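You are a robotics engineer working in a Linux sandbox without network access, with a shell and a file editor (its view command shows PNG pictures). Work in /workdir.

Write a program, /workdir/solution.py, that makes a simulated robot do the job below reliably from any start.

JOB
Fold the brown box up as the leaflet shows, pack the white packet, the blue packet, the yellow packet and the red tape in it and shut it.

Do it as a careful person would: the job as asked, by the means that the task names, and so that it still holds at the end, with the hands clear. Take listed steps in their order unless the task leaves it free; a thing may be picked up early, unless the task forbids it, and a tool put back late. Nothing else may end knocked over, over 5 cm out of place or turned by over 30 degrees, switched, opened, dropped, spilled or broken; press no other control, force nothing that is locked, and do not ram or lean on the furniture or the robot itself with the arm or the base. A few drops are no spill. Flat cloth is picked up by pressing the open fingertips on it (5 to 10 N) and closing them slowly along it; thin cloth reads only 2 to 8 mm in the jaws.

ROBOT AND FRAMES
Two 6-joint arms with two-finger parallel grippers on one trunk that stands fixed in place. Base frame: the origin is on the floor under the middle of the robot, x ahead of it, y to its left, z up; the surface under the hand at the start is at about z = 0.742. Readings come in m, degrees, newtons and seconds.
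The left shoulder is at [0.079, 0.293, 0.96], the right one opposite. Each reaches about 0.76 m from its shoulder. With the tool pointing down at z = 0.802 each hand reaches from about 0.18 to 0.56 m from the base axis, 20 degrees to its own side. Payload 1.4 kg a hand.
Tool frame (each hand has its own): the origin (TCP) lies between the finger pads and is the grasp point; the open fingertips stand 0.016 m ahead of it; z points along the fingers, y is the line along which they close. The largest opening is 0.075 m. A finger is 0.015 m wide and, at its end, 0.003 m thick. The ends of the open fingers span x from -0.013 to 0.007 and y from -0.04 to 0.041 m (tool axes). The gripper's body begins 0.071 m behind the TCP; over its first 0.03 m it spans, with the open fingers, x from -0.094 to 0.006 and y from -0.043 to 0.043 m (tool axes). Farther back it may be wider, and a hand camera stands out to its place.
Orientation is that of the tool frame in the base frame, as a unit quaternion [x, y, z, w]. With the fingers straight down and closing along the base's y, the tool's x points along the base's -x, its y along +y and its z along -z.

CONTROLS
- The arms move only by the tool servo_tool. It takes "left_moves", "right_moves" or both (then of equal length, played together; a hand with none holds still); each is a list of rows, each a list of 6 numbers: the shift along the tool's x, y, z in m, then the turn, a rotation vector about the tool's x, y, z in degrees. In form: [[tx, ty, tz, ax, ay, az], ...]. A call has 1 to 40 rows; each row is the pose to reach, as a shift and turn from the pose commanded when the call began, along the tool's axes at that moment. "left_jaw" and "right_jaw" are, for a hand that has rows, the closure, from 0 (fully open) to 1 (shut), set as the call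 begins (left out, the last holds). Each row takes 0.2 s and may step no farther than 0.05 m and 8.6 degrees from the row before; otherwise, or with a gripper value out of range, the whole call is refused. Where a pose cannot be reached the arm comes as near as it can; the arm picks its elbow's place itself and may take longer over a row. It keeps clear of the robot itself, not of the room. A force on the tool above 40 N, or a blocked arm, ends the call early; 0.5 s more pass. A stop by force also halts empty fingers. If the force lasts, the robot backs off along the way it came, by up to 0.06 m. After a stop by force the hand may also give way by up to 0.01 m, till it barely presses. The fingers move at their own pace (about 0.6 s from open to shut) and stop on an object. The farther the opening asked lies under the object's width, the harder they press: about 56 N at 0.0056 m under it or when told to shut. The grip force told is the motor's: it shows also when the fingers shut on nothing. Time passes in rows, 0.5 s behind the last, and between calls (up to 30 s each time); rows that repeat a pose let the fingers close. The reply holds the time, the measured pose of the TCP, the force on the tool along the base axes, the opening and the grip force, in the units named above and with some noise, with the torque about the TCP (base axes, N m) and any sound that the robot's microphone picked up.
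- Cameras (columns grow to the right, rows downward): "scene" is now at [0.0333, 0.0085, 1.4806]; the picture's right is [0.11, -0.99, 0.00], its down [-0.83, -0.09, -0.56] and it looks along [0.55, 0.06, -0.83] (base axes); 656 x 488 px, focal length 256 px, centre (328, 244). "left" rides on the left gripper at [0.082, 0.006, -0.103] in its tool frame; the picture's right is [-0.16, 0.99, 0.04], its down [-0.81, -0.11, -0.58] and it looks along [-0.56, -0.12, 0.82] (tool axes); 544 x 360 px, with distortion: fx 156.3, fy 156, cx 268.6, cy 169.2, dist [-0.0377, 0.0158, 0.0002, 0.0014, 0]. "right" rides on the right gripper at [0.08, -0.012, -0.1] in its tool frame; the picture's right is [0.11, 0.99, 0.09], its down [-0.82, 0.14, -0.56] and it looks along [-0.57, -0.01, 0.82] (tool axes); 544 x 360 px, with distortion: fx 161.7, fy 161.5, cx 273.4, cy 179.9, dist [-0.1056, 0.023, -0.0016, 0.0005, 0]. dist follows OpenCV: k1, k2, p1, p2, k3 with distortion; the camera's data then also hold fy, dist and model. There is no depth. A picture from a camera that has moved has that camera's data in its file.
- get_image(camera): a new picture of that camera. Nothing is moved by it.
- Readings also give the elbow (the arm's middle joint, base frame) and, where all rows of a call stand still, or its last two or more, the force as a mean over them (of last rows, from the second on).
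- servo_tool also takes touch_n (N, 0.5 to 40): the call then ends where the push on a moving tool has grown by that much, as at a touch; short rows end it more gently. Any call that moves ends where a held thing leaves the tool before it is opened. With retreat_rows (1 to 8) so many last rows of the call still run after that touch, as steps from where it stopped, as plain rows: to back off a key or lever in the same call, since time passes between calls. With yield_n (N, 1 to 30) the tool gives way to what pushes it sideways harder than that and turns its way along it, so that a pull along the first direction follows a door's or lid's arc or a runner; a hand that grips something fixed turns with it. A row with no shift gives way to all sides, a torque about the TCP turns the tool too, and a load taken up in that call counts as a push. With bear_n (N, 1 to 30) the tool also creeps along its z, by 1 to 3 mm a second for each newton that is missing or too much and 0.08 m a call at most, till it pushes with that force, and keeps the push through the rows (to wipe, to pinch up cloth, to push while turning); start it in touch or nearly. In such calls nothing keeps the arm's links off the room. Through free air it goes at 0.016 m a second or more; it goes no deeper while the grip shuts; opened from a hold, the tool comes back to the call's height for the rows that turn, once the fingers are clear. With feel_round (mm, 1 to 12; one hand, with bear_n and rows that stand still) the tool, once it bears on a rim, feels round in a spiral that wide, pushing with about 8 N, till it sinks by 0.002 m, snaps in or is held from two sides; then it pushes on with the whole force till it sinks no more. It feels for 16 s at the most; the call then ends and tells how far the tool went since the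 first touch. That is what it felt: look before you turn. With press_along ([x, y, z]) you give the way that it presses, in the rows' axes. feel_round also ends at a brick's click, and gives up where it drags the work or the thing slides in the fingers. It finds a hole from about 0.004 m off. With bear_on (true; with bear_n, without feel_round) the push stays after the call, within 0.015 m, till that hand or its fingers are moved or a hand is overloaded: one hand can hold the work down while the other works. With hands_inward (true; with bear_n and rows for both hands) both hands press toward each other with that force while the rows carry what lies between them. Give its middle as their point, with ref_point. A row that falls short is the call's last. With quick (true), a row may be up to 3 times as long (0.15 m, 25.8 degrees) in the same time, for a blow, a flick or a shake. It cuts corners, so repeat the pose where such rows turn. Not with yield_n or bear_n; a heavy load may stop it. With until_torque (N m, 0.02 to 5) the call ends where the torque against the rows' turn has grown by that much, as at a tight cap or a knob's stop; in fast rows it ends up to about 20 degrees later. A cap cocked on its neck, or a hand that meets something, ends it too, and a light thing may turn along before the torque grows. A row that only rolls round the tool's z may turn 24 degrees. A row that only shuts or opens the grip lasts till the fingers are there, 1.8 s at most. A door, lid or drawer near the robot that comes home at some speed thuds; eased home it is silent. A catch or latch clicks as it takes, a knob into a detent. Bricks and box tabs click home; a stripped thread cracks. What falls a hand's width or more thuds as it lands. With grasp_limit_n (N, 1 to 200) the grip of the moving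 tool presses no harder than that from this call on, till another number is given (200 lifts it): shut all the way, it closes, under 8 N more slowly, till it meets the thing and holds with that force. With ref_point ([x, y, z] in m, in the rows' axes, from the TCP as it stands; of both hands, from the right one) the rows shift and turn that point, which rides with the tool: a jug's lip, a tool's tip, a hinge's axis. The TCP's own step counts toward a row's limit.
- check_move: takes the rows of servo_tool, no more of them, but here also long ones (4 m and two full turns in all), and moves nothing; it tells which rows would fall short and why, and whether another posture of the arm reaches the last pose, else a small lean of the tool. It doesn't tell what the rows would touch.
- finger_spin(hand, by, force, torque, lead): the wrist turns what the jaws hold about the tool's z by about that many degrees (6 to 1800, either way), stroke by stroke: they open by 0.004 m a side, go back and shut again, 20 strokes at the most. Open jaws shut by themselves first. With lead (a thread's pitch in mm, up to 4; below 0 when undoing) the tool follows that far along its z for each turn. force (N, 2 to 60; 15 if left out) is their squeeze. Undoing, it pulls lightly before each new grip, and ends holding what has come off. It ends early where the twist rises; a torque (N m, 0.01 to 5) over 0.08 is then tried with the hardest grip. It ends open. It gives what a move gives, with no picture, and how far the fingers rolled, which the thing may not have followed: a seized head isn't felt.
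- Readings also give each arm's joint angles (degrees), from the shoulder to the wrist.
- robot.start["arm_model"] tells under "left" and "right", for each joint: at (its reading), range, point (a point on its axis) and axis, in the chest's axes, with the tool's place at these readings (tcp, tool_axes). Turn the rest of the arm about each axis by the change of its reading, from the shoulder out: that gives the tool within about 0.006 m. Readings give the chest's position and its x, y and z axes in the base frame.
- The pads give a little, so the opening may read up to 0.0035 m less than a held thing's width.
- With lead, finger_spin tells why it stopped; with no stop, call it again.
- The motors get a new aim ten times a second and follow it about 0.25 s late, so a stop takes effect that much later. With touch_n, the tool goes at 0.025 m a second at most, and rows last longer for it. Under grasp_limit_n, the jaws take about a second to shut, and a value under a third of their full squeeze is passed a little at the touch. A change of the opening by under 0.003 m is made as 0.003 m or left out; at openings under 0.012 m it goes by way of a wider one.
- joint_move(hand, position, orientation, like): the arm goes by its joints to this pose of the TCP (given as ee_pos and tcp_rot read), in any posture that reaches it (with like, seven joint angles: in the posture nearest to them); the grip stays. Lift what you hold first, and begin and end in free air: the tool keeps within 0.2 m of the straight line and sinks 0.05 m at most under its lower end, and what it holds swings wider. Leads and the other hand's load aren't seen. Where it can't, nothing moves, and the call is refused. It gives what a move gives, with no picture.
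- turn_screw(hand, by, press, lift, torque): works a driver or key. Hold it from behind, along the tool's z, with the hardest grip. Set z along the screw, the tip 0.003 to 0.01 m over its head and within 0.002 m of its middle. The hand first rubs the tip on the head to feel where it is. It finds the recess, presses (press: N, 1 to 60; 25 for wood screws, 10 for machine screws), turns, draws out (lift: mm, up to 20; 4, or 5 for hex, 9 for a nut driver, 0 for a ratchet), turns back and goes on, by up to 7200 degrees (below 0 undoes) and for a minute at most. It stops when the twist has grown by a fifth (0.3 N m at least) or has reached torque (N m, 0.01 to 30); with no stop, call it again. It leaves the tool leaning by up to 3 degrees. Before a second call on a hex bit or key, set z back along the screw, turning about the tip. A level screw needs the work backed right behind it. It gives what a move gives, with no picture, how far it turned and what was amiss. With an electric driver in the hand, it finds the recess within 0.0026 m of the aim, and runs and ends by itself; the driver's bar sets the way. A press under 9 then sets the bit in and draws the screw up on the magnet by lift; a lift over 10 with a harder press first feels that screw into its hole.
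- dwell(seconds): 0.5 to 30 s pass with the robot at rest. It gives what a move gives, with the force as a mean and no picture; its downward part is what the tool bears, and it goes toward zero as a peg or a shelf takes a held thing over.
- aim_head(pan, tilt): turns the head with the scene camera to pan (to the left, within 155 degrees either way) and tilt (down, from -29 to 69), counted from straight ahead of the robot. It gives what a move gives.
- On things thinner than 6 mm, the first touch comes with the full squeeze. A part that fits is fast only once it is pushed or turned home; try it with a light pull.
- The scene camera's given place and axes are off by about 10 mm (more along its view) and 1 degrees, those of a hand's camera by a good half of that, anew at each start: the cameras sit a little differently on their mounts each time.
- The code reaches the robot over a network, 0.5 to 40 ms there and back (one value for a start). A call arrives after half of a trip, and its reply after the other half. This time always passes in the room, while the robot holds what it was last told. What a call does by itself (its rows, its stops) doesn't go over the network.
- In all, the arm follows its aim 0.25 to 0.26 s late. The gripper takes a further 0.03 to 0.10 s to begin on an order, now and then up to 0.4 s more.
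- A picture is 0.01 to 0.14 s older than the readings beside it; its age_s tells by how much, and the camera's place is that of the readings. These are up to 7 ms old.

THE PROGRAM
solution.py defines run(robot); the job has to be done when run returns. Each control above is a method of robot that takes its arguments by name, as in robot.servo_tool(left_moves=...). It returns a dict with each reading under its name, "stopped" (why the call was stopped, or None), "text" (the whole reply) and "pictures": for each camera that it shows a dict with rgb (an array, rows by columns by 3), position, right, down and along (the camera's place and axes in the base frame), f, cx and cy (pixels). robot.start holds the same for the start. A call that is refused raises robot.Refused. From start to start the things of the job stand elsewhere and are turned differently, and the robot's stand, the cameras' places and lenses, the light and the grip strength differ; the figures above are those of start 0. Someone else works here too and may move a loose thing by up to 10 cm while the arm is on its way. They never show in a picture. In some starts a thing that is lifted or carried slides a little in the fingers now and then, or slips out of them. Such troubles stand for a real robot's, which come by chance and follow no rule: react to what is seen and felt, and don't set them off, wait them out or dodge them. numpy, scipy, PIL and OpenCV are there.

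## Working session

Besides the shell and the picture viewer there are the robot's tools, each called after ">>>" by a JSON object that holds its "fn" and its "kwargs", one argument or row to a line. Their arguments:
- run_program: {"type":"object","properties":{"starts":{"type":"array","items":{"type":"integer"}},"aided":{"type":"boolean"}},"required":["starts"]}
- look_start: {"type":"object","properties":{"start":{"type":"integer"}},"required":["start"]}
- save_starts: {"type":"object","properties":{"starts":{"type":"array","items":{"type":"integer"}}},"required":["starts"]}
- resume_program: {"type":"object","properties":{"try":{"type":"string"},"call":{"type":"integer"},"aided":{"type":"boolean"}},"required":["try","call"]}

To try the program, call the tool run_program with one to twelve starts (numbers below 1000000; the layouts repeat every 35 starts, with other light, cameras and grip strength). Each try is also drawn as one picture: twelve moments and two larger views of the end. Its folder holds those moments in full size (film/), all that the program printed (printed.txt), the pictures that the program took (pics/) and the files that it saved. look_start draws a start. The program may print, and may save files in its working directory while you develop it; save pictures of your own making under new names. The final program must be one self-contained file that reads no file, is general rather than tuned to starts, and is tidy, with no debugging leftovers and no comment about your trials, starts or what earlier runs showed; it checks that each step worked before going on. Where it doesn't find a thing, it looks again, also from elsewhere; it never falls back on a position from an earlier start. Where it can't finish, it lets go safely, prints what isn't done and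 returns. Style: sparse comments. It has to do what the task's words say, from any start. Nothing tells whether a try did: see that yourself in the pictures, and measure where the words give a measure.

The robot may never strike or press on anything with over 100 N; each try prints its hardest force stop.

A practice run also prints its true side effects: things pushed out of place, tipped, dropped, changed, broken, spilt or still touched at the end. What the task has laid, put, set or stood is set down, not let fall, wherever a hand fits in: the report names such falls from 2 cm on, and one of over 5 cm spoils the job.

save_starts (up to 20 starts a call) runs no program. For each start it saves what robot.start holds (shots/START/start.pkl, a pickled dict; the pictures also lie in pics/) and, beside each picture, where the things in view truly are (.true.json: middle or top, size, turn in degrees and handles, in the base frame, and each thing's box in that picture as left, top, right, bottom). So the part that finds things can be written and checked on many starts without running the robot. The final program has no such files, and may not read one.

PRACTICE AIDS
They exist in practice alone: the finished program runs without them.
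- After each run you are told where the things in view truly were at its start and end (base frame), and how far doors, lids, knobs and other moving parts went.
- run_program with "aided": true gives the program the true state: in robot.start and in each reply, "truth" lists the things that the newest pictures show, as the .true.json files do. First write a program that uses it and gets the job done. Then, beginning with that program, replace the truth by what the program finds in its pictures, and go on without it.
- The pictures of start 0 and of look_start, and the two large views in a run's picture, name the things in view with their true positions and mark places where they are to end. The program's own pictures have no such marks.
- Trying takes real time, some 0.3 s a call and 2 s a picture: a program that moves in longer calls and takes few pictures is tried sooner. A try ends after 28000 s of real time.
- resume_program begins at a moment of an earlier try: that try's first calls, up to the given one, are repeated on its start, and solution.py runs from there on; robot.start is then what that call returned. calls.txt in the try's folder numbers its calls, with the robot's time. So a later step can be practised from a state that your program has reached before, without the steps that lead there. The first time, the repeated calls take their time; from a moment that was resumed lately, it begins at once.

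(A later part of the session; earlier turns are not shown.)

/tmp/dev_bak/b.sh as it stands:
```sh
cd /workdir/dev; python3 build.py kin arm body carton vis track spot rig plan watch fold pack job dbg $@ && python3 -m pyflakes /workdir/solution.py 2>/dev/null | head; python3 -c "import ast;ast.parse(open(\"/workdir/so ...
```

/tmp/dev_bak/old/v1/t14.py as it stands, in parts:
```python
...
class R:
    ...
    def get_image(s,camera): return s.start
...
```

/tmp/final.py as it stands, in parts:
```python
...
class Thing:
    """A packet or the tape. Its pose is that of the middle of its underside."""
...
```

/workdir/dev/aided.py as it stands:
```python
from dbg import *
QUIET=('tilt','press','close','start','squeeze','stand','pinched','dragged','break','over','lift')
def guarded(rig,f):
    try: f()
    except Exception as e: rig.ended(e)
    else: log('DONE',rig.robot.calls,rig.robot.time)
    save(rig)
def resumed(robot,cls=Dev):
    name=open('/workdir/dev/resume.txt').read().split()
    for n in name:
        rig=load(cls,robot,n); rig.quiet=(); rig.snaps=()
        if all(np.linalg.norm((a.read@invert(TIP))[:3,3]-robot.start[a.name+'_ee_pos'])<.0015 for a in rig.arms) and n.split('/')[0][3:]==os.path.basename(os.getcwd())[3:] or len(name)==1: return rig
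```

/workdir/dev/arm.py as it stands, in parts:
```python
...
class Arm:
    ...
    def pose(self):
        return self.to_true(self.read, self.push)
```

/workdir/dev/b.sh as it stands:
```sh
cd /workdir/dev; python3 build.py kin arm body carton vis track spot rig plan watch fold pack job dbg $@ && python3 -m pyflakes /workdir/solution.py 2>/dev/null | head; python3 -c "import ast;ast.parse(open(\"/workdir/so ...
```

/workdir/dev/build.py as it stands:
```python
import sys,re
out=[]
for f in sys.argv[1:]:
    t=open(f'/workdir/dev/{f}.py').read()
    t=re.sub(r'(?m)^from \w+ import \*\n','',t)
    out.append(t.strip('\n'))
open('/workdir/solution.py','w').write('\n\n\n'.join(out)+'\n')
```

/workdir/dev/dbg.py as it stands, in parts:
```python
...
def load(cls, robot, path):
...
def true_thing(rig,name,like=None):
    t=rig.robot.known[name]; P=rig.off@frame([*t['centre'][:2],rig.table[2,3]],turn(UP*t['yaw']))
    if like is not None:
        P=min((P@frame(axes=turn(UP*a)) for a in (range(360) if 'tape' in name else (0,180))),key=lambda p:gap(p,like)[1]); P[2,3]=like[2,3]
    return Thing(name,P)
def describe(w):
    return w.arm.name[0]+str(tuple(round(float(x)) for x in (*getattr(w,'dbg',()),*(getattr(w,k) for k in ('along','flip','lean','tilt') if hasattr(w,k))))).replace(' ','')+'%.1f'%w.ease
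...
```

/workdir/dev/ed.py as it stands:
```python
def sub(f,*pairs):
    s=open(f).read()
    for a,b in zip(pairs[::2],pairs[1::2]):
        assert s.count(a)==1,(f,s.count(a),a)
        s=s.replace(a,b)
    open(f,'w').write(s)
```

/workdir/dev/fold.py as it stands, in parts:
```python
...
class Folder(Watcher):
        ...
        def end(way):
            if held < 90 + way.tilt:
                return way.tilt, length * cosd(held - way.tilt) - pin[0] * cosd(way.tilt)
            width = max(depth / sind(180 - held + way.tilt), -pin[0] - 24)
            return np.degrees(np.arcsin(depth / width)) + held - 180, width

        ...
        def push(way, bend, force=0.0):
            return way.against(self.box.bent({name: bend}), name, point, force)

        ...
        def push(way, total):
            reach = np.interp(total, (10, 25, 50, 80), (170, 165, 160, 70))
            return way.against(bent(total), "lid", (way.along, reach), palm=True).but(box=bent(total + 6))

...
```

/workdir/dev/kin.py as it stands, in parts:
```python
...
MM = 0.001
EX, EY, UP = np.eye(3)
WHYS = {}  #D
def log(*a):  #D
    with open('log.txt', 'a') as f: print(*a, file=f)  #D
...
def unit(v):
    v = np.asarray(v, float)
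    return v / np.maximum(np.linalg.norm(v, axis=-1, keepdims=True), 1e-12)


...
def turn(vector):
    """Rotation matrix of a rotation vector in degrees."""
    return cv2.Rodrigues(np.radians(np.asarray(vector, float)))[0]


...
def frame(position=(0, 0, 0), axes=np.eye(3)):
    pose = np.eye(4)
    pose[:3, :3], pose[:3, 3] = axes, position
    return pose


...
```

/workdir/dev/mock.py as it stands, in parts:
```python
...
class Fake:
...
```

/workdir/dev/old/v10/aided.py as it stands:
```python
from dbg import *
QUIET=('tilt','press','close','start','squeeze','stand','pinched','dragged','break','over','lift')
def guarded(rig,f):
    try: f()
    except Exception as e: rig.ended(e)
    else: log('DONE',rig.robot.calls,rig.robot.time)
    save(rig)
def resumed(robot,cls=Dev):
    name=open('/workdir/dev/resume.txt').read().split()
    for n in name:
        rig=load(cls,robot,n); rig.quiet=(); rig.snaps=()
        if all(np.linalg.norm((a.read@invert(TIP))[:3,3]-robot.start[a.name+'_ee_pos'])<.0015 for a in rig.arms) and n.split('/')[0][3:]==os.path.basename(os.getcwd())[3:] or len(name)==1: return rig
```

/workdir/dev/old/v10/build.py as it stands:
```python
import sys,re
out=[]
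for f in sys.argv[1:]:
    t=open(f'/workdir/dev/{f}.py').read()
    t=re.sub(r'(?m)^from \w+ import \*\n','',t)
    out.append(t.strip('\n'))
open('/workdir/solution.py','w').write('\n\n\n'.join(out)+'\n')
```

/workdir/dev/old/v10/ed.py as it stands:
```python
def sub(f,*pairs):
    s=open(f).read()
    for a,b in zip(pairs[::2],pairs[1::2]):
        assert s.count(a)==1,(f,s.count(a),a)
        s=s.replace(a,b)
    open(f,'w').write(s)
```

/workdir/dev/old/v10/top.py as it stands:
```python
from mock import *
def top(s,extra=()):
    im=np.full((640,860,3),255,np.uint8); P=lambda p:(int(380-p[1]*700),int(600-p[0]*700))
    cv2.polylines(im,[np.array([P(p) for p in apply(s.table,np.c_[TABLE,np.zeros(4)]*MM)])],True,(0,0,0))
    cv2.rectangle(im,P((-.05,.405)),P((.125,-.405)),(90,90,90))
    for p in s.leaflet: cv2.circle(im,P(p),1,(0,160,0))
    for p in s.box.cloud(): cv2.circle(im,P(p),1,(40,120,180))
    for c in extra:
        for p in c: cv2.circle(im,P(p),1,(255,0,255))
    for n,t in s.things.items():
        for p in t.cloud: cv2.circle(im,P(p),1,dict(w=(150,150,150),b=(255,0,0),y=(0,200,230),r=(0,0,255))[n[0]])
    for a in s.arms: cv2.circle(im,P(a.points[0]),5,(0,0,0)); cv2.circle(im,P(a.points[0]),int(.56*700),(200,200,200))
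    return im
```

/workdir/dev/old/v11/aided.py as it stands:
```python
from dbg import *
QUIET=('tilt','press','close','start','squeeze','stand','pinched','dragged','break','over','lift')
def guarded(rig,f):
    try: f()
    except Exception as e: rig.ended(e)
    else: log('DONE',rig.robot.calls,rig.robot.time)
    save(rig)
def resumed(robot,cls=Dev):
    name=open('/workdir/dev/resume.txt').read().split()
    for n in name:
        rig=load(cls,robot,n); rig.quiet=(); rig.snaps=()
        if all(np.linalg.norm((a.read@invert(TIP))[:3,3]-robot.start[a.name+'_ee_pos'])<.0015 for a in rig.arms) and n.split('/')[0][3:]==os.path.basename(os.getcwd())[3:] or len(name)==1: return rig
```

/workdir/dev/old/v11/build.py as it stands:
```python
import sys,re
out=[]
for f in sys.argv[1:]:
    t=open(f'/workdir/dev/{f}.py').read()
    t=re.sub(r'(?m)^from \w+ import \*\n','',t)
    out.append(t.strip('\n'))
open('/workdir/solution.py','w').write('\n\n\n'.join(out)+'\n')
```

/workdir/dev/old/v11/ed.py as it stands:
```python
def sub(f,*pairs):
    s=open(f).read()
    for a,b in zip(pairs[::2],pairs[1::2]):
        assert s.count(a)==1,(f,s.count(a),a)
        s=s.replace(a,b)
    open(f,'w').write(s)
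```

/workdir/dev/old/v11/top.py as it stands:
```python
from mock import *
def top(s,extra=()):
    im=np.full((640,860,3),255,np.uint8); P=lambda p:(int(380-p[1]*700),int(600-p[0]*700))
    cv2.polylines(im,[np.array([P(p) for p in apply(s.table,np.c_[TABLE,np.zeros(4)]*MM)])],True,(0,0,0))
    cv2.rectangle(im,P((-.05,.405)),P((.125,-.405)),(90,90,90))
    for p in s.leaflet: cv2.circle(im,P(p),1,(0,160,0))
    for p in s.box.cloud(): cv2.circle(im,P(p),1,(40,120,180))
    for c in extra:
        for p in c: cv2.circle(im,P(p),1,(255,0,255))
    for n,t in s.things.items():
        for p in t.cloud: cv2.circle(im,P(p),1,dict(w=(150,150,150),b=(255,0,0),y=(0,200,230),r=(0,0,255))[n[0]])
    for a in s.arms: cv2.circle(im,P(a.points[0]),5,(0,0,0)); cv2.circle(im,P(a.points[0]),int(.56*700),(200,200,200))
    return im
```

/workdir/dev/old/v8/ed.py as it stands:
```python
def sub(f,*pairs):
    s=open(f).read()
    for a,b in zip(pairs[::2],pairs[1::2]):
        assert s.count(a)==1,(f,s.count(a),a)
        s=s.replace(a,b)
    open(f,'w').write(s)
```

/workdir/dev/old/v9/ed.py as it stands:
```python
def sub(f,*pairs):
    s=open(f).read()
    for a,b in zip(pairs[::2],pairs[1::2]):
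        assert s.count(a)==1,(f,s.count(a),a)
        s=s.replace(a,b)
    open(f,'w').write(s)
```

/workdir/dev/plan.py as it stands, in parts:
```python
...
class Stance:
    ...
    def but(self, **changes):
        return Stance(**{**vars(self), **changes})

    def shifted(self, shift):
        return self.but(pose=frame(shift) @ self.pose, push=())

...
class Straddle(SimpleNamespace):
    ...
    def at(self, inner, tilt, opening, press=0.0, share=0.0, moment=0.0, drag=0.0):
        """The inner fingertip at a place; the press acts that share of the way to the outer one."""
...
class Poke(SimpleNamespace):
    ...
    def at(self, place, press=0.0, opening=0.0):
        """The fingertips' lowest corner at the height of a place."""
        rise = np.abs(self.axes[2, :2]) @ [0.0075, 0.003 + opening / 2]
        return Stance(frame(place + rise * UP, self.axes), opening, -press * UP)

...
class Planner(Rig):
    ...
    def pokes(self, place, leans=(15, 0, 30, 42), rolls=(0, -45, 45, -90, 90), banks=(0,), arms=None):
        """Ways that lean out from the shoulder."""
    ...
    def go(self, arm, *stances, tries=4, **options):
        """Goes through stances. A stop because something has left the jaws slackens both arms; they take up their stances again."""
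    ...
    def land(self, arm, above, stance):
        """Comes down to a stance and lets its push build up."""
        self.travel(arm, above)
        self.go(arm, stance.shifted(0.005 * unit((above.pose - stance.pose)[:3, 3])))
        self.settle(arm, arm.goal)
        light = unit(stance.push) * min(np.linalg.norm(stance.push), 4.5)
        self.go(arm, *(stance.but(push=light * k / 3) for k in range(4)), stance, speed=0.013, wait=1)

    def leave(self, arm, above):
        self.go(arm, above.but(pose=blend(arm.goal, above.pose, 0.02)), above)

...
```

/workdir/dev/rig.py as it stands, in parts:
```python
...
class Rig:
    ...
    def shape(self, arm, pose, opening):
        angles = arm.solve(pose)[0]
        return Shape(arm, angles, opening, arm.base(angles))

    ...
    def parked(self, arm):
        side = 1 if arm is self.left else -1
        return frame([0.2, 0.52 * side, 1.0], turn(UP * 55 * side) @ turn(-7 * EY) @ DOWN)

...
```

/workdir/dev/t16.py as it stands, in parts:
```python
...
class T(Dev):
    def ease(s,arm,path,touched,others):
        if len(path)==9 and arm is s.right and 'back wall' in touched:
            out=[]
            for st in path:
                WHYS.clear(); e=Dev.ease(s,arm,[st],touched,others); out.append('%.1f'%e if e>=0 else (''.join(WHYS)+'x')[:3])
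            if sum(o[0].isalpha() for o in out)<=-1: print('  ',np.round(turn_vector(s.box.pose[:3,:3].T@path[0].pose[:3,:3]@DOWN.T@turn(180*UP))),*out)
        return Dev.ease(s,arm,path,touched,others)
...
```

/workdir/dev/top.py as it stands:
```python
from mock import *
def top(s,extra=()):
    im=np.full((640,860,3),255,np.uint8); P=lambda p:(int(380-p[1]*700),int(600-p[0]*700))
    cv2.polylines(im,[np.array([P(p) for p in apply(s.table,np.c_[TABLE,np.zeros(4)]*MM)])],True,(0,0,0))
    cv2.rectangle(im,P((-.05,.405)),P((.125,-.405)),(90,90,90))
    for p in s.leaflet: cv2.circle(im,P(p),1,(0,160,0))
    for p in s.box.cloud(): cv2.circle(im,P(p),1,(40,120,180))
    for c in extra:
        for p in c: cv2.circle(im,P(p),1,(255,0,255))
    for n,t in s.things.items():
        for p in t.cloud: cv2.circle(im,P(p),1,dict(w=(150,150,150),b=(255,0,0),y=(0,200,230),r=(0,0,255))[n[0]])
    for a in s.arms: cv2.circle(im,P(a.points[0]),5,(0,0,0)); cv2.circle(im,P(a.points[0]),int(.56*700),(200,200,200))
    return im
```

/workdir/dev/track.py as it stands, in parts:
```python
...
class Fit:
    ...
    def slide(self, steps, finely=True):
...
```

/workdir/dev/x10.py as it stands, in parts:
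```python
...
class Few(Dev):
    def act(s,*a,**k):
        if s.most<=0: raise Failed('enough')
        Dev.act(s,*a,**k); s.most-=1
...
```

```bash
cd /workdir/dev; for r in 109_start523 112_start558 119_start628 120_start628; do echo $r; grep -h -A5 " slide " ../runs/$r/log.txt | grep " slide \| on: \| slid: \|SETBACK" | sed -E 's/ (box|L[BF]e|R[BF]e|[LR][sw]|bw|fw|in|lid|top|flap|W|R)[=0-9-][^ ]*//g' | cut -c1-110 | paste - - - | cut -c1-230; done; cat > t20.py <<'E'
from top import *
os.chdir('/tmp')
s=load(Mock,None,'134_start803/61'); s.robot=Fake(None); s.stop=None; s.width=0
s.things['red tape']=Thing('red tape',s.box.pose@frame([.035,-.035,.0015]))
orig=s.ranked
def ranked(ways,path,touched=(),beside=None):
    out=list(orig(ways,path,touched,beside))
    t=s.things['blue packet']
    for w in out[:14]: print(describe(w),'cost %.2f'%w.cost,'behind %.0f'%(-(w.place-t.pose[:3,3])@unit(w.shift)*1000),w.shift*1000)
    print(len(out),WHYS)
    return iter(out)
s.ranked=ranked
next(s.slide('blue packet'))
E
python3 t20.py; grep -n "FINGER =" -A3 body.py; grep -n "SIZES =" -A1 *.py
```

```text
109_start523
701 slide blue packet l(62,90,0)0.4	  706 on: l -313,16,24 e-1,1,2 F0,0,3 | B=705,-54,757/-91 Y=453,75,759/73	  707 slid: l -214,-4,1 e9,-1,-21 F-3,2,2 | B=703,-53,757/-91 Y=445,82,759/71
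  SETBACK the blue packet doesn't follow the finger	721 slide blue packet l(68,90,0)0.3	  727 on: l -332,51,24 e-2,1,2 F1,-1,5 | B=703,-55,761/-91/T9 Y=444,82,759/71
  728 slid: l -285,-30,20 e0,-2,-2 F-2,2,3 | B=685,36,756/-89	733 slide blue packet l(55,-90,0)1.0	  738 on: l -302,-58,21 e0,-0,-1 F0,-0,3 | B=685,36,757/-89
  739 slid: l -237,-62,1 e16,-1,-21 F2,-1,4 | B=680,38,757/-90	  SETBACK the blue packet doesn't follow the finger	753 slide blue packet l(55,-90,0)1.0
  760 on: l -307,-63,19 e2,0,-3 F-1,0,5 |	  761 slid: l -257,-67,20 e2,-0,-2 F-5,1,2 | B=635,58,756/-89	766 slide blue packet l(35,-90,0)0.6
  771 on: l -260,-68,20 e-0,2,-2 F6,-1,5 | B=635,58,757/-89	  772 slid: l -168,-75,19 e2,1,-2 F-5,1,3 | B=555,97,757/-93	
112_start558
696 slide blue packet l(62,90,0)0.4	  702 on: l -275,56,23 e0,-1,1 F3,-0,5 |	  703 slid: l -215,48,2 e12,2,-20 F-5,0,4 | B=651,-52,763/-97/T160 Y=588,-40,756/-138
708 slide yellow packet l(35,0,0)0.1	  715 on: l -165,82,25 e0,1,2 F-0,0,5 | B=650,-49,757/-105/T180	  716 slid: l -127,47,23 e1,-1,0 F-2,2,4 | Y=560,5,756/-138
721 slide blue packet l(45,90,0)1.0	  727 on: l -227,73,21 e-0,-0,-0 F-1,-0,5 | Y=559,5,756/-138	  728 slid: l -205,27,21 e0,-1,-1 F-4,1,3 | B=642,-12,756/-106/T180
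733 slide blue packet l(35,90,0)0.9	  739 on: l -208,38,23 e1,-0,2 F-0,0,4 | B=641,-12,757/-106/T180	  740 slid: l -165,-42,20 e1,-1,-1 F-2,2,4 | B=623,73,756/-106/T180
119_start628
761 slide blue packet l(62,90,0)0.8	  767 on: l -329,76,24 e-2,2,2 F0,0,4 |	  768 slid: l -231,42,2 e12,-1,-20 F-4,1,1 | B=701,-52,757/-91 Y=395,32,759/-99
773 slide blue packet l(62,90,0)1.0	  779 on: l -333,72,24 e-2,1,2 F1,-0,4 |	  780 slid: l -235,41,2 e11,-1,-20 F-3,2,2 | B=668,-48,767/-93/T90 Y=391,34,759/-100
120_start628
742 slide blue packet l(62,90,0)0.6	  748 on: l -331,73,25 e-1,-1,2 F-2,-0,4 |	  749 slid: l -234,43,2 e11,-2,-20 F-2,2,1 | B=702,-52,757/-91 Y=411,27,759/-99
754 slide blue packet l(62,90,0)1.0	  760 on: l -329,74,23 e0,2,1 F0,-0,4 |	  761 slid: l -234,42,2 e11,-1,-20 F-3,1,1 | B=671,-49,767/-92/T90 Y=405,31,759/-100
  SETBACK the blue packet doesn't follow the finger	777 slide blue packet l(55,90,0)1.0	  783 on: l -324,75,43 e-8,3,21 F0,0,6 | B=673,-50,768/-92/T84
  784 slid: l -218,42,2 e13,-1,-20 F-5,1,-1 |	789 slide blue packet l(62,90,0)1.0	  796 on: l -328,86,18 e4,-1,-4 F-1,-0,4 | B=651,-44,756/-104/T180
  797 slid: l -241,58,17 e5,1,-5 F-2,1,4 | B=570,-3,756/-102/T180		
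l(62,90,0)0.4 cost 2.20 behind -4 [-43.8  24.    0. ]
l(62,90,0)0.5 cost 2.63 behind -4 [-17.6  88.3   0. ]
l(62,90,0)0.4 cost 2.62 behind -4 [-29.6  40.3   0. ]
l(62,90,0)0.2 cost 2.62 behind -4 [-49.9   3.2   0. ]
l(62,90,0)0.5 cost 3.03 behind -4 [-9.8 49.   0. ]
l(68,90,0)0.4 cost 3.03 behind -4 [-17.6  88.3   0. ]
l(68,90,0)0.4 cost 3.43 behind -4 [-9.8 49.   0. ]
7 {'reach': 279, 'leaflet': 40, 'table': 9, 'things': 32}
10:FINGER = np.vstack([corners((-7.5, 7.5), (0, 3), [0]), corners((-60, 7.5), (0, 22), [-72])]) * MM
11-PALM = corners((-94, 7), (-48, 48), (-87, -112)) * MM
12-KNUCKLE = np.vstack([corners((-44, 7.5), (0, 17), [-48]), corners((-90, 7.5), (0, 26), (-70, -87))]) * MM
13-CAMERA = np.vstack([corners((66, 100), (-20, 20), (-104, -140)), corners([0], (-12, 12), (-125, -150))]) * MM
carton.py:101:SIZES = {"white packet": (58, 46, 22), "blue packet": (58, 42, 21), "yellow packet": (55, 36, 20), "red tape": (54, 54, 19)}
carton.py-102-
```

```bash
cd /workdir/dev; export OMP_NUM_THREADS=1; grep -n "def margin" -A8 arm.py; grep -n "def solve" -A12 arm.py; cat > t20.py <<'E'
from top import *
os.chdir('/tmp')
s=load(Mock,None,'134_start803/61'); s.robot=Fake(None); s.stop=None; s.width=0
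s.things['red tape']=Thing('red tape',s.box.pose@frame([.035,-.035,.0015]))
t=s.things['blue packet']; arm=s.left; inward=unit((arm.points[0]-t.pose[:3,3])*[1,1,0])
others=[s.shape(s.right,s.parked(s.right),0)]
for lean in (45,50,54,58,62,68):
    row=[]
    for roll in (-90,-70,-55,-45,-35,35,45,55,70,90):
        ok=[]
        for b in range(-24,40,4):
            w=s.pokes(t.pose[:3,3]+(21*UP-b*inward)*MM,(lean,),(roll,),arms=[arm])[0]
            if s.ease(arm,[w.at(w.place,4)],{t.name},others)>=0: ok.append(b)
            elif b==-24: why=s.why
        row.append(f'{ok[0]}..{ok[-1]}' if ok else why)
    print(lean,*['%9s'%r for r in row])
E
python3 t20.py
```

```text
70:    def margin(self, angles):
71-        return min(np.min(angles - self.range[:, 0]), np.min(self.range[:, 1] - angles))
72-
73-    def steadiness(self, angles):
74-        """Small near the singular postures of the shoulder and the wrist, where the readings' error is irregular."""
75-        return np.linalg.norm((apply(self.links(angles)[3], self.wrist) - self.points[0])[:2]) * sind(angles[4])
76-
77-    def sag(self, angles):
78-        links, p = self.links(angles), self.points
99:    def solve(self, pose):
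100-        """The links' true angles for a pose, and their distance from a limit."""
101-        angles = self.inverse(frame(-self.shift) @ pose)[0]
102-        for _ in range(2):
103-            angles, margin = self.inverse(invert(self.base(angles)) @ pose)
104-        return angles, min(margin, self.margin(angles - self.offsets))
105-
106-    def torques(self, angles, push):
107-        links = self.links(angles)
108-        tip = (links[-1] @ self.tool)[:3, 3]
109-        return np.array([(np.cross(tip - apply(link, point), push[:3]) + push[3:]) @ link[:3, :3] @ axis
110-                         for link, point, axis in zip(links, self.points, self.axes)])
111-
45     reach     reach     reach     reach     reach     reach     reach     reach     reach     reach
50  -24..-20     reach     reach     reach     reach     reach     reach     reach     reach  -24..-20
54  -24..-12  -24..-16  -24..-24  -24..-24     reach     reach     reach  -24..-24  -24..-16  -24..-12
58    -24..0   -24..-8  -24..-12  -24..-16     table     table  -24..-16  -24..-12   -24..-8    -24..0
62    things    -24..0   -24..-4     table     table     table     table  -24..-16    -24..0    -24..4
68    things    things     table     table     table     table     table     table  -24..-12   -24..12
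```

```bash
cd /workdir/dev; grep -n "def land" -A16 plan.py; cat > x11.py <<'E'
from aided import *
TESTS=[(62,90,-2,4,.03),(62,90,-2,12,.03),(62,90,-2,4,.005),(62,90,-2,12,.005),(58,90,-2,4,.03),(58,-90,-2,4,.03),(58,70,-8,4,.03),(58,-70,-8,4,.03),(62,-55,-4,4,.03),(58,55,-12,4,.03),(58,-55,-12,4,.03),(54,90,-12,4,.03),(54,-90,-12,4,.03),(58,45,-16,4,.03),(58,-45,-16,4,.03)]
def run(robot):
    s=load(Dev,robot,'132_start803/cal'); s.quiet=(); arm=s.left; name='blue packet'
    def where():
        s.robot.get_image(camera='scene'); return true_thing(s,name)
    def f():
        t=home=where()
        for lean,roll,b,force,speed in TESTS:
            inward=unit((arm.points[0]-t.pose[:3,3])*[1,1,0]); side=np.cross(UP,inward)
            side*=1 if (t.pose-home.pose)[:3,3]@side<=-0.004 else -1
            w=s.pokes(t.pose[:3,3]+(21*UP-b*inward)*MM-side*.006,(lean,),(roll,),arms=[arm])[0]
            st=w.at(w.place,force); end=st.but(pose=frame(side*.014)@st.pose,push=st.push[:3]-.5*st.push[2]*side)
            s.things[name]=t
            s.land(arm,st.shifted(.02*UP),st); a=arm.pose
            s.go(arm,end,speed=speed); b2=arm.pose
            s.leave(arm,end.shifted(.02*UP)); n=where()
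            log((lean,roll,b,force,speed),'z %.0f %.0f'%((a[2,3]-t.pose[2,3])*1000,(b2[2,3]-t.pose[2,3])*1000),'finger %.1f packet %.1f in %.1f'%((b2-a)[:3,3]@side*1000,(n.pose-t.pose)[:3,3]@side*1000,(n.pose-t.pose)[:3,3]@inward*1000),s.robot.known[name].get('tilt')); t=n
    guarded(s,f)
E
bash b.sh aided x11
```

```text
237:    def land(self, arm, above, stance):
238-        """Comes down to a stance and lets its push build up."""
239-        self.travel(arm, above)
240-        self.go(arm, stance.shifted(0.005 * unit((above.pose - stance.pose)[:3, 3])))
241-        self.settle(arm, arm.goal)
242-        light = unit(stance.push) * min(np.linalg.norm(stance.push), 4.5)
243-        self.go(arm, *(stance.but(push=light * k / 3) for k in range(4)), stance, speed=0.013, wait=1)
244-
245-    def leave(self, arm, above):
246-        self.go(arm, above.but(pose=blend(arm.goal, above.pose, 0.02)), above)
247-
248-    def lift_off(self, arm, above):
249-        """Draws the open jaws off the card. Card that springs against them would be taken along, so they open wider on the way."""
250-        self.go(arm, above.but(pose=blend(arm.goal, above.pose, 0.3), opening=0.075), wait=2)
251-        self.go(arm, above, jaws=None)
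252-
253-    def insist(self, arm, stance, most, what):
```

>>> {"fn": "resume_program", "kwargs": {
  "try": "132_start803",
  "call": 39,
  "aided": true
}}

```text
start 803: the program ran to its end; ended at 98 s after 14 calls; force stops 0; side effects: kit plugs is still touched; picture: runs/135_start803/film.png
truly, at the start (base frame, m): brown box middle [0.337, -0.055, 0.748], turned 137.0 degrees; white packet middle [0.511, 0.249, 0.757], turned 27.0 degrees; brown box inside top [0.336, -0.056, 0.749], turned 137.0 degrees; blue packet middle [0.705, -0.054, 0.757], turned -91.0 degrees; yellow packet middle [0.588, -0.039, 0.756], turned -139.0 degrees; red tape middle [0.555, 0.074, 0.756], turned 147.0 degrees; brown box back wall middle [0.253, -0.144, 0.748], turned to -0.0 degrees (shut 90.0, open 0.0); brown box left back ear middle [0.339, -0.224, 0.748], turned to 0.0 degrees (shut 90.0, open 0.0); brown box left side middle [0.422, -0.135, 0.748], turned to 0.0 degrees (shut 90.0, open 0.0); brown box right front ear middle [0.335, 0.115, 0.748], turned to -0.0 degrees (shut 90.0, open 0.0); brown box right back ear middle [0.168, -0.064, 0.748], turned to 0.0 degrees (shut 90.0, open 0.0); brown box right side middle [0.251, 0.025, 0.748], turned to -0.0 degrees (shut 90.0, open 0.0); brown box lid middle [0.173, -0.23, 0.748], turned to 0.0 degrees (shut 90.0, open 0.0); brown box front wall middle [0.42, 0.035, 0.748], turned to -0.0 degrees (shut 90.0, open 0.0); brown box left lid wing middle [0.249, -0.305, 0.748], turned to 0.0 degrees (shut 90.0, open 0.0); brown box wall top middle [0.44, 0.056, 0.748], turned to -0.0 degrees (shut 90.0, open 0.0)
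truly, at the end (base frame, m): brown box middle [0.337, -0.055, 0.748], turned 137.0 degrees; white packet middle [0.511, 0.249, 0.757], turned 27.0 degrees; brown box inside top [0.336, -0.056, 0.749], turned 137.0 degrees; blue packet middle [0.707, -0.052, 0.757], turned -91.0 degrees; yellow packet middle [0.588, -0.039, 0.756], turned -139.0 degrees; red tape middle [0.555, 0.074, 0.756], turned 147.0 degrees; brown box left front ear middle [0.506, -0.045, 0.748], turned to -0.0 degrees (shut 90.0, open 0.0); brown box inner wall middle [0.459, 0.076, 0.748], turned to 0.0 degrees (shut 90.0, open 0.0); brown box wall top middle [0.44, 0.056, 0.748], turned to -0.0 degrees (shut 90.0, open 0.0); brown box left side middle [0.422, -0.135, 0.748], turned to 0.0 degrees (shut 90.0, open 0.0); knurled nut middle [0.69, 0.225, 0.754], turned 66.0 degrees; brown box front wall middle [0.42, 0.035, 0.748], turned to -0.0 degrees (shut 90.0, open 0.0); box leaflet middle [0.553, -0.299, 0.879], turned -130.0 degrees; small buffing wheel middle [0.611, 0.255, 0.753], turned -141.0 degrees; brown box left lid wing middle [0.249, -0.305, 0.748], turned to 0.0 degrees (shut 90.0, open 0.0); oil bottle middle [0.73, 0.295, 0.784], turned -118.0 degrees
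truly, parts that move: brown box back wall turns from 90 (shut) to 0 (open) degrees: -0 at the start, -0 to -0 on the way, -0 at the end; brown box left back ear turns from 90 (shut) to 0 (open) degrees: 0 at the start, 0 to 0 on the way, 0 at the end; brown box left side turns from 90 (shut) to 0 (open) degrees: 0 at the start, 0 to 0 on the way, 0 at the end; brown box right front ear turns from 90 (shut) to 0 (open) degrees: -0 at the start, -0 to -0 on the way, -0 at the end; brown box right back ear turns from 90 (shut) to 0 (open) degrees: 0 at the start, 0 to 0 on the way, 0 at the end; brown box right side turns from 90 (shut) to 0 (open) degrees: -0 at the start, -0 to -0 on the way, -0 at the end; brown box lid turns from 90 (shut) to 0 (open) degrees: 0 at the start, 0 to 0 on the way, 0 at the end; brown box front wall turns from 90 (shut) to 0 (open) degrees: -0 at the start, -0 to -0 on the way, -0 at the end
```

```bash
cd /workdir/dev; cat ../runs/135_start803/log.txt | cut -c1-160
```

```text
(62, 90, -2, 4, 0.03) z 25 26 finger 20.0 packet 2.7 in -0.8 0
END 53 Refused('row 6 steps farther than a row can; nothing moved') {} [('move', 1038), ('send', 1012), ('call', 2467), ('call', 68), ('_answer', 54)]
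```

```bash
cd /workdir/dev; python3 - <<'E'
from ed import sub
sub('x11.py',"            s.things[name]=t\n","            s.things[name]=t\n            if s.ease(arm,[st,end],{name},[s.shape(s.right,s.parked(s.right),0)])<0: log('skip',lean,roll,b,force,s.why); continue\n",
"(62,90,-2,4,.03),(62,90,-2,12,.03),(62,90,-2,4,.005),(62,90,-2,12,.005),","(62,90,-10,9,.03),(62,90,-2,4,.005),(62,90,-2,2,.03),")
E
bash b.sh aided x11
```

```text
(no output)
```

>>> {"fn": "resume_program", "kwargs": {
  "try": "132_start803",
  "call": 39,
  "aided": true
}}

```text
start 803: the program ran to its end; ended at 130 s after 30 calls; force stops 0; side effects: none; picture: runs/136_start803/film.png
truly, at the start (base frame, m): brown box middle [0.337, -0.055, 0.748], turned 137.0 degrees; white packet middle [0.511, 0.249, 0.757], turned 27.0 degrees; brown box inside top [0.336, -0.056, 0.749], turned 137.0 degrees; blue packet middle [0.705, -0.054, 0.757], turned -91.0 degrees; yellow packet middle [0.588, -0.039, 0.756], turned -139.0 degrees; red tape middle [0.555, 0.074, 0.756], turned 147.0 degrees; brown box back wall middle [0.253, -0.144, 0.748], turned to -0.0 degrees (shut 90.0, open 0.0); brown box left back ear middle [0.339, -0.224, 0.748], turned to 0.0 degrees (shut 90.0, open 0.0); brown box left side middle [0.422, -0.135, 0.748], turned to 0.0 degrees (shut 90.0, open 0.0); brown box right front ear middle [0.335, 0.115, 0.748], turned to -0.0 degrees (shut 90.0, open 0.0); brown box right back ear middle [0.168, -0.064, 0.748], turned to 0.0 degrees (shut 90.0, open 0.0); brown box right side middle [0.251, 0.025, 0.748], turned to -0.0 degrees (shut 90.0, open 0.0); brown box lid middle [0.173, -0.23, 0.748], turned to 0.0 degrees (shut 90.0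, open 0.0); brown box front wall middle [0.42, 0.035, 0.748], turned to -0.0 degrees (shut 90.0, open 0.0); brown box left lid wing middle [0.249, -0.305, 0.748], turned to 0.0 degrees (shut 90.0, open 0.0); brown box wall top middle [0.44, 0.056, 0.748], turned to -0.0 degrees (shut 90.0, open 0.0)
truly, at the end (base frame, m): brown box middle [0.337, -0.055, 0.748], turned 137.0 degrees; white packet middle [0.511, 0.249, 0.757], turned 27.0 degrees; brown box inside top [0.336, -0.056, 0.749], turned 137.0 degrees; yellow packet middle [0.588, -0.039, 0.756], turned -139.0 degrees; red tape middle [0.555, 0.074, 0.756], turned 147.0 degrees; brown box left front ear middle [0.506, -0.045, 0.748], turned to -0.0 degrees (shut 90.0, open 0.0); brown box inner wall middle [0.459, 0.076, 0.748], turned to 0.0 degrees (shut 90.0, open 0.0); knurled nut middle [0.69, 0.225, 0.754], turned 66.0 degrees; brown box wall top middle [0.44, 0.056, 0.748], turned to -0.0 degrees (shut 90.0, open 0.0); brown box front wall middle [0.42, 0.035, 0.748], turned to -0.0 degrees (shut 90.0, open 0.0); brown box left side middle [0.422, -0.135, 0.748], turned to 0.0 degrees (shut 90.0, open 0.0); box leaflet middle [0.553, -0.299, 0.879], turned -130.0 degrees; small buffing wheel middle [0.611, 0.255, 0.753], turned -141.0 degrees; oil bottle middle [0.73, 0.295, 0.784], turned -118.0 degrees; brown box left lid wing middle [0.249, -0.305, 0.748], turned to 0.0 degrees (shut 90.0, open 0.0); brown box right front ear middle [0.335, 0.115, 0.748], turned to -0.0 degrees (shut 90.0, open 0.0)
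truly, parts that move: brown box back wall turns from 90 (shut) to 0 (open) degrees: -0 at the start, -0 to -0 on the way, -0 at the end; brown box left back ear turns from 90 (shut) to 0 (open) degrees: 0 at the start, 0 to 0 on the way, 0 at the end; brown box left side turns from 90 (shut) to 0 (open) degrees: 0 at the start, 0 to 0 on the way, 0 at the end; brown box right front ear turns from 90 (shut) to 0 (open) degrees: -0 at the start, -0 to -0 on the way, -0 at the end; brown box right back ear turns from 90 (shut) to 0 (open) degrees: 0 at the start, 0 to 0 on the way, 0 at the end; brown box right side turns from 90 (shut) to 0 (open) degrees: -0 at the start, -0 to -0 on the way, -0 at the end; brown box lid turns from 90 (shut) to 0 (open) degrees: 0 at the start, 0 to 0 on the way, 0 at the end; brown box front wall turns from 90 (shut) to 0 (open) degrees: -0 at the start, -0 to -0 on the way, -0 at the end
```

```bash
cd /workdir/dev; cat ../runs/136_start803/log.txt | cut -c1-160
```

```text
skip 62 90 -10 9 things
(62, 90, -2, 4, 0.005) z 25 26 finger 19.1 packet 0.0 in 0.0 0
(62, 90, -2, 2, 0.03) z 25 25 finger 16.1 packet 2.7 in -0.8 0
skip 58 90 -2 4 reach
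skip 58 -90 -2 4 reach
skip 58 70 -8 4 reach
skip 58 -70 -8 4 reach
skip 62 -55 -4 4 reach
skip 58 55 -12 4 reach
skip 58 -55 -12 4 reach
skip 54 90 -12 4 reach
  travel lacks -0.0 5 4 left [1.9 1. ]
(54, -90, -12, 4, 0.03) z 27 28 finger 19.4 packet 3.1 in 0.5 0
skip 58 45 -16 4 reach
skip 58 -45 -16 4 reach
DONE 69 0
```

```bash
cd /workdir/dev; python3 - <<'E'
import re
t=open('x11.py').read()
t=re.sub(r"TESTS=.*","TESTS=[(l,r,-2,4,.03) for l,r in ((40,90),(45,90),(50,90),(54,90),(54,70),(54,50),(58,70),(58,55),(58,45),(62,60),(62,90),(68,90))]+[(62,90,-2,12,.03)]",t)
t=t.replace("name='blue packet'","name='yellow packet'").replace("        t=home=where()","        s.act(s.carry,'red tape',s.slots); t=home=where()").replace("s.robot.get_image(camera='scene')","s.robot.get_image(camera='left')")
open('x11.py','w').write(t)
E
bash b.sh aided x11; python3 -c "
import pickle
st=pickle.load(open('/workdir/shots/0/start.pkl','rb')); print([j['range'] for j in st['arm_model']['left']['joints']])" 2>&1 | tail -1
```

```text
KeyError: 'joints'
```

>>> {"fn": "resume_program", "kwargs": {
  "try": "132_start803",
  "call": 39,
  "aided": true
}}

```text
start 803: the program ran to its end; ended at 231 s after 129 calls; force stops 0; side effects: none; picture: runs/137_start803/film.png
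truly, at the start (base frame, m): brown box middle [0.337, -0.055, 0.748], turned 137.0 degrees; white packet middle [0.511, 0.249, 0.757], turned 27.0 degrees; brown box inside top [0.336, -0.056, 0.749], turned 137.0 degrees; blue packet middle [0.705, -0.054, 0.757], turned -91.0 degrees; yellow packet middle [0.588, -0.039, 0.756], turned -139.0 degrees; red tape middle [0.555, 0.074, 0.756], turned 147.0 degrees; brown box back wall middle [0.253, -0.144, 0.748], turned to -0.0 degrees (shut 90.0, open 0.0); brown box left back ear middle [0.339, -0.224, 0.748], turned to 0.0 degrees (shut 90.0, open 0.0); brown box left side middle [0.422, -0.135, 0.748], turned to 0.0 degrees (shut 90.0, open 0.0); brown box right front ear middle [0.335, 0.115, 0.748], turned to -0.0 degrees (shut 90.0, open 0.0); brown box right back ear middle [0.168, -0.064, 0.748], turned to 0.0 degrees (shut 90.0, open 0.0); brown box right side middle [0.251, 0.025, 0.748], turned to -0.0 degrees (shut 90.0, open 0.0); brown box lid middle [0.173, -0.23, 0.748], turned to 0.0 degrees (shut 90.0, open 0.0); brown box front wall middle [0.42, 0.035, 0.748], turned to -0.0 degrees (shut 90.0, open 0.0); brown box left lid wing middle [0.249, -0.305, 0.748], turned to 0.0 degrees (shut 90.0, open 0.0); brown box wall top middle [0.44, 0.056, 0.748], turned to -0.0 degrees (shut 90.0, open 0.0)
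truly, at the end (base frame, m): brown box middle [0.337, -0.055, 0.748], turned 137.0 degrees; white packet middle [0.511, 0.249, 0.757], turned 27.0 degrees; brown box inside top [0.336, -0.056, 0.749], turned 137.0 degrees; blue packet middle [0.705, -0.054, 0.757], turned -91.0 degrees; yellow packet middle [0.601, -0.023, 0.756], turned -139.0 degrees; red tape middle [0.387, -0.056, 0.759], turned 54.0 degrees; brown box left front ear middle [0.506, -0.045, 0.748], turned to 0.0 degrees (shut 90.0, open 0.0); brown box inner wall middle [0.459, 0.076, 0.748], turned to -0.0 degrees (shut 90.0, open 0.0); brown box wall top middle [0.44, 0.056, 0.748], turned to -0.0 degrees (shut 90.0, open 0.0); brown box front wall middle [0.42, 0.035, 0.748], turned to -0.0 degrees (shut 90.0, open 0.0); brown box left side middle [0.422, -0.135, 0.748], turned to -0.0 degrees (shut 90.0, open 0.0); knurled nut middle [0.69, 0.225, 0.754], turned 66.0 degrees; box leaflet middle [0.553, -0.299, 0.879], turned -130.0 degrees; small buffing wheel middle [0.611, 0.255, 0.753], turned -141.0 degrees; brown box right front ear middle [0.335, 0.115, 0.748], turned to -0.0 degrees (shut 90.0, open 0.0); brown box left back ear middle [0.339, -0.224, 0.748], turned to 0.0 degrees (shut 90.0, open 0.0)
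truly, parts that move: brown box back wall turns from 90 (shut) to 0 (open) degrees: -0 at the start, -0 to -0 on the way, -0 at the end; brown box left back ear turns from 90 (shut) to 0 (open) degrees: 0 at the start, 0 to 0 on the way, 0 at the end; brown box left side turns from 90 (shut) to 0 (open) degrees: 0 at the start, 0 to 0 on the way, -0 at the end; brown box right front ear turns from 90 (shut) to 0 (open) degrees: -0 at the start, -0 to -0 on the way, -0 at the end; brown box right back ear turns from 90 (shut) to 0 (open) degrees: 0 at the start, 0 to 0 on the way, 0 at the end; brown box right side turns from 90 (shut) to 0 (open) degrees: -0 at the start, -0 to -0 on the way, -0 at the end; brown box lid turns from 90 (shut) to 0 (open) degrees: 0 at the start, 0 to 0 on the way, 0 at the end; brown box front wall turns from 90 (shut) to 0 (open) degrees: -0 at the start, -0 to -0 on the way, -0 at the end
```

```bash
cd /workdir/dev; grep -v "^  " ../runs/137_start803/log.txt | cut -c1-160
```

```text
39 carry red tape slots l()1.0 l(60,34,34)1.0
(40, 90, -2, 4, 0.03) z 20 20 finger 17.7 packet 16.3 in -1.5 0
(45, 90, -2, 4, 0.03) z 20 21 finger 20.4 packet 17.5 in -0.0 0
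(50, 90, -2, 4, 0.03) z 21 20 finger 25.5 packet 5.0 in -0.4 0
(54, 90, -2, 4, 0.03) z 21 21 finger 21.9 packet 11.7 in 0.2 0
(54, 70, -2, 4, 0.03) z 22 22 finger 27.1 packet 9.4 in 0.2 0
(54, 50, -2, 4, 0.03) z 24 24 finger 24.5 packet 5.0 in 0.4 0
(58, 70, -2, 4, 0.03) z 23 22 finger 22.7 packet 11.3 in -1.1 0
(58, 55, -2, 4, 0.03) z 23 24 finger 24.9 packet 9.4 in 0.1 0
(58, 45, -2, 4, 0.03) z 24 24 finger 27.7 packet 5.8 in 0.1 0
(62, 60, -2, 4, 0.03) z 23 24 finger 22.9 packet 11.7 in -0.1 0
(62, 90, -2, 4, 0.03) z 21 21 finger 21.5 packet 13.9 in 0.6 0
(68, 90, -2, 4, 0.03) z 21 21 finger 19.7 packet 10.8 in 0.4 0
(62, 90, -2, 12, 0.03) z 23 24 finger 34.0 packet 20.2 in -0.2 0
DONE 168 0
```

```bash
cd /workdir/dev; python3 - <<'E'
import re
t=open('x11.py').read()
t=re.sub(r"TESTS=.*","TESTS=[(62,90,0,4,.03),(62,90,0,8,.03),(62,90,0,4,.1),(62,90,0,8,.1),(62,90,0,8,.008),(62,90,0,12,.03),(55,90,0,8,.03),(55,-90,0,8,.03),(55,90,0,4,.03),(48,90,0,4,.03),(45,90,0,4,.03),(45,0,0,4,.03)]",t)
t=t.replace("name='yellow packet'","name='blue packet'; s.ignored=('yellow packet',)").replace("s.act(s.carry,'red tape',s.slots); ","")
t=re.sub(r"            side\*=.*","            side=turn(-25*UP)@inward",t)
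open('x11.py','w').write(t)
E
bash b.sh aided x11
```

```text
(no output)
```

>>> {"fn": "resume_program", "kwargs": {
  "try": "132_start803",
  "call": 39,
  "aided": true
}}

```text
start 803: the program ran to its end; ended at 79 s after 1 calls; force stops 0; side effects: none; picture: runs/138_start803/film.png
truly, at the start (base frame, m): brown box middle [0.337, -0.055, 0.748], turned 137.0 degrees; white packet middle [0.511, 0.249, 0.757], turned 27.0 degrees; brown box inside top [0.336, -0.056, 0.749], turned 137.0 degrees; blue packet middle [0.705, -0.054, 0.757], turned -91.0 degrees; yellow packet middle [0.588, -0.039, 0.756], turned -139.0 degrees; red tape middle [0.555, 0.074, 0.756], turned 147.0 degrees; brown box back wall middle [0.253, -0.144, 0.748], turned to -0.0 degrees (shut 90.0, open 0.0); brown box left back ear middle [0.339, -0.224, 0.748], turned to 0.0 degrees (shut 90.0, open 0.0); brown box left side middle [0.422, -0.135, 0.748], turned to 0.0 degrees (shut 90.0, open 0.0); brown box right front ear middle [0.335, 0.115, 0.748], turned to -0.0 degrees (shut 90.0, open 0.0); brown box right back ear middle [0.168, -0.064, 0.748], turned to 0.0 degrees (shut 90.0, open 0.0); brown box right side middle [0.251, 0.025, 0.748], turned to -0.0 degrees (shut 90.0, open 0.0); brown box lid middle [0.173, -0.23, 0.748], turned to 0.0 degrees (shut 90.0, open 0.0); brown box front wall middle [0.42, 0.035, 0.748], turned to -0.0 degrees (shut 90.0, open 0.0); brown box left lid wing middle [0.249, -0.305, 0.748], turned to 0.0 degrees (shut 90.0, open 0.0); brown box wall top middle [0.44, 0.056, 0.748], turned to -0.0 degrees (shut 90.0, open 0.0)
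truly, at the end (base frame, m): brown box middle [0.337, -0.055, 0.748], turned 137.0 degrees; white packet middle [0.511, 0.249, 0.757], turned 27.0 degrees; brown box inside top [0.336, -0.056, 0.749], turned 137.0 degrees; blue packet middle [0.705, -0.054, 0.757], turned -91.0 degrees; yellow packet middle [0.588, -0.039, 0.756], turned -139.0 degrees; red tape middle [0.555, 0.074, 0.756], turned 147.0 degrees; brown box left lid wing middle [0.249, -0.305, 0.748], turned to 0.0 degrees (shut 90.0, open 0.0); medium buffing wheel middle [0.456, 0.418, 0.753], turned -125.0 degrees; brown box lid middle [0.173, -0.23, 0.748], turned to 0.0 degrees (shut 90.0, open 0.0); brown box left back ear middle [0.339, -0.224, 0.748], turned to 0.0 degrees (shut 90.0, open 0.0); battery cell middle [-0.112, -0.696, 0.785], turned 50.0 degrees; battery cell middle [-0.145, -0.667, 0.785], turned 50.0 degrees
truly, parts that move: brown box back wall turns from 90 (shut) to 0 (open) degrees: -0 at the start, -0 to -0 on the way, -0 at the end; brown box left back ear turns from 90 (shut) to 0 (open) degrees: 0 at the start, 0 to 0 on the way, 0 at the end; brown box left side turns from 90 (shut) to 0 (open) degrees: 0 at the start, 0 to 0 on the way, 0 at the end; brown box right front ear turns from 90 (shut) to 0 (open) degrees: -0 at the start, -0 to -0 on the way, -0 at the end; brown box right back ear turns from 90 (shut) to 0 (open) degrees: 0 at the start, 0 to 0 on the way, 0 at the end; brown box right side turns from 90 (shut) to 0 (open) degrees: -0 at the start, -0 to -0 on the way, -0 at the end; brown box lid turns from 90 (shut) to 0 (open) degrees: 0 at the start, 0 to 0 on the way, 0 at the end; brown box front wall turns from 90 (shut) to 0 (open) degrees: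 -0 at the start, -0 to -0 on the way, -0 at the end
```

```bash
cd /workdir/dev; grep -v "^  " ../runs/138_start803/log.txt | cut -c1-160
```

```text
skip 62 90 0 4 reach
skip 62 90 0 8 reach
skip 62 90 0 4 reach
skip 62 90 0 8 reach
skip 62 90 0 8 reach
skip 62 90 0 12 reach
skip 55 90 0 8 reach
skip 55 -90 0 8 reach
skip 55 90 0 4 reach
skip 48 90 0 4 reach
skip 45 90 0 4 reach
skip 45 0 0 4 reach
DONE 40 0
```

```bash
cd /workdir/dev; sed -i 's/-side\*.006,/+side*.004,/' x11.py; bash b.sh aided x11
```

```text
(no output)
```

>>> {"fn": "resume_program", "kwargs": {
  "try": "132_start803",
  "call": 39,
  "aided": true
}}

```text
start 803: the program ran to its end; ended at 101 s after 17 calls; force stops 0; side effects: kit plugs is still touched; picture: runs/139_start803/film.png
truly, at the start (base frame, m): brown box middle [0.337, -0.055, 0.748], turned 137.0 degrees; white packet middle [0.511, 0.249, 0.757], turned 27.0 degrees; brown box inside top [0.336, -0.056, 0.749], turned 137.0 degrees; blue packet middle [0.705, -0.054, 0.757], turned -91.0 degrees; yellow packet middle [0.588, -0.039, 0.756], turned -139.0 degrees; red tape middle [0.555, 0.074, 0.756], turned 147.0 degrees; brown box back wall middle [0.253, -0.144, 0.748], turned to -0.0 degrees (shut 90.0, open 0.0); brown box left back ear middle [0.339, -0.224, 0.748], turned to 0.0 degrees (shut 90.0, open 0.0); brown box left side middle [0.422, -0.135, 0.748], turned to 0.0 degrees (shut 90.0, open 0.0); brown box right front ear middle [0.335, 0.115, 0.748], turned to -0.0 degrees (shut 90.0, open 0.0); brown box right back ear middle [0.168, -0.064, 0.748], turned to 0.0 degrees (shut 90.0, open 0.0); brown box right side middle [0.251, 0.025, 0.748], turned to -0.0 degrees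 (shut 90.0, open 0.0); brown box lid middle [0.173, -0.23, 0.748], turned to 0.0 degrees (shut 90.0, open 0.0); brown box front wall middle [0.42, 0.035, 0.748], turned to -0.0 degrees (shut 90.0, open 0.0); brown box left lid wing middle [0.249, -0.305, 0.748], turned to 0.0 degrees (shut 90.0, open 0.0); brown box wall top middle [0.44, 0.056, 0.748], turned to -0.0 degrees (shut 90.0, open 0.0)
truly, at the end (base frame, m): brown box middle [0.337, -0.055, 0.748], turned 137.0 degrees; brown box inside top [0.336, -0.056, 0.749], turned 137.0 degrees; blue packet middle [0.704, -0.053, 0.757], turned -91.0 degrees; yellow packet middle [0.588, -0.039, 0.756], turned -139.0 degrees; red tape middle [0.555, 0.074, 0.756], turned 147.0 degrees; brown box left front ear middle [0.506, -0.045, 0.748], turned to -0.0 degrees (shut 90.0, open 0.0); brown box inner wall middle [0.459, 0.076, 0.748], turned to 0.0 degrees (shut 90.0, open 0.0); brown box wall top middle [0.44, 0.056, 0.748], turned to -0.0 degrees (shut 90.0, open 0.0); knurled nut middle [0.69, 0.225, 0.754], turned 66.0 degrees; brown box front wall middle [0.42, 0.035, 0.748], turned to -0.0 degrees (shut 90.0, open 0.0); brown box left side middle [0.422, -0.135, 0.748], turned to 0.0 degrees (shut 90.0, open 0.0); box leaflet middle [0.553, -0.299, 0.879], turned -130.0 degrees; oil bottle middle [0.73, 0.295, 0.784], turned -118.0 degrees; brown box left lid wing middle [0.249, -0.305, 0.748], turned to 0.0 degrees (shut 90.0, open 0.0); brown box right front ear middle [0.335, 0.115, 0.748], turned to -0.0 degrees (shut 90.0, open 0.0); brown box left back ear middle [0.339, -0.224, 0.748], turned to 0.0 degrees (shut 90.0, open 0.0)
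truly, parts that move: brown box back wall turns from 90 (shut) to 0 (open) degrees: -0 at the start, -0 to -0 on the way, -0 at the end; brown box left back ear turns from 90 (shut) to 0 (open) degrees: 0 at the start, 0 to 0 on the way, 0 at the end; brown box left side turns from 90 (shut) to 0 (open) degrees: 0 at the start, 0 to 0 on the way, 0 at the end; brown box right front ear turns from 90 (shut) to 0 (open) degrees: -0 at the start, -0 to -0 on the way, -0 at the end; brown box right back ear turns from 90 (shut) to 0 (open) degrees: 0 at the start, 0 to 0 on the way, 0 at the end; brown box right side turns from 90 (shut) to 0 (open) degrees: -0 at the start, -0 to -0 on the way, -0 at the end; brown box lid turns from 90 (shut) to 0 (open) degrees: 0 at the start, 0 to 0 on the way, 0 at the end; brown box front wall turns from 90 (shut) to 0 (open) degrees: -0 at the start, -0 to -0 on the way, -0 at the end
```

```bash
cd /workdir/dev; grep -v "^  " ../runs/139_start803/log.txt | cut -c1-160
```

```text
(62, 90, 0, 4, 0.03) z 25 24 finger 13.4 packet 1.4 in 1.4 0
END 56 Refused('row 6 steps farther than a row can; nothing moved') {} [('move', 1038), ('send', 1012), ('call', 2467), ('call', 68), ('_answer', 54)]
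```

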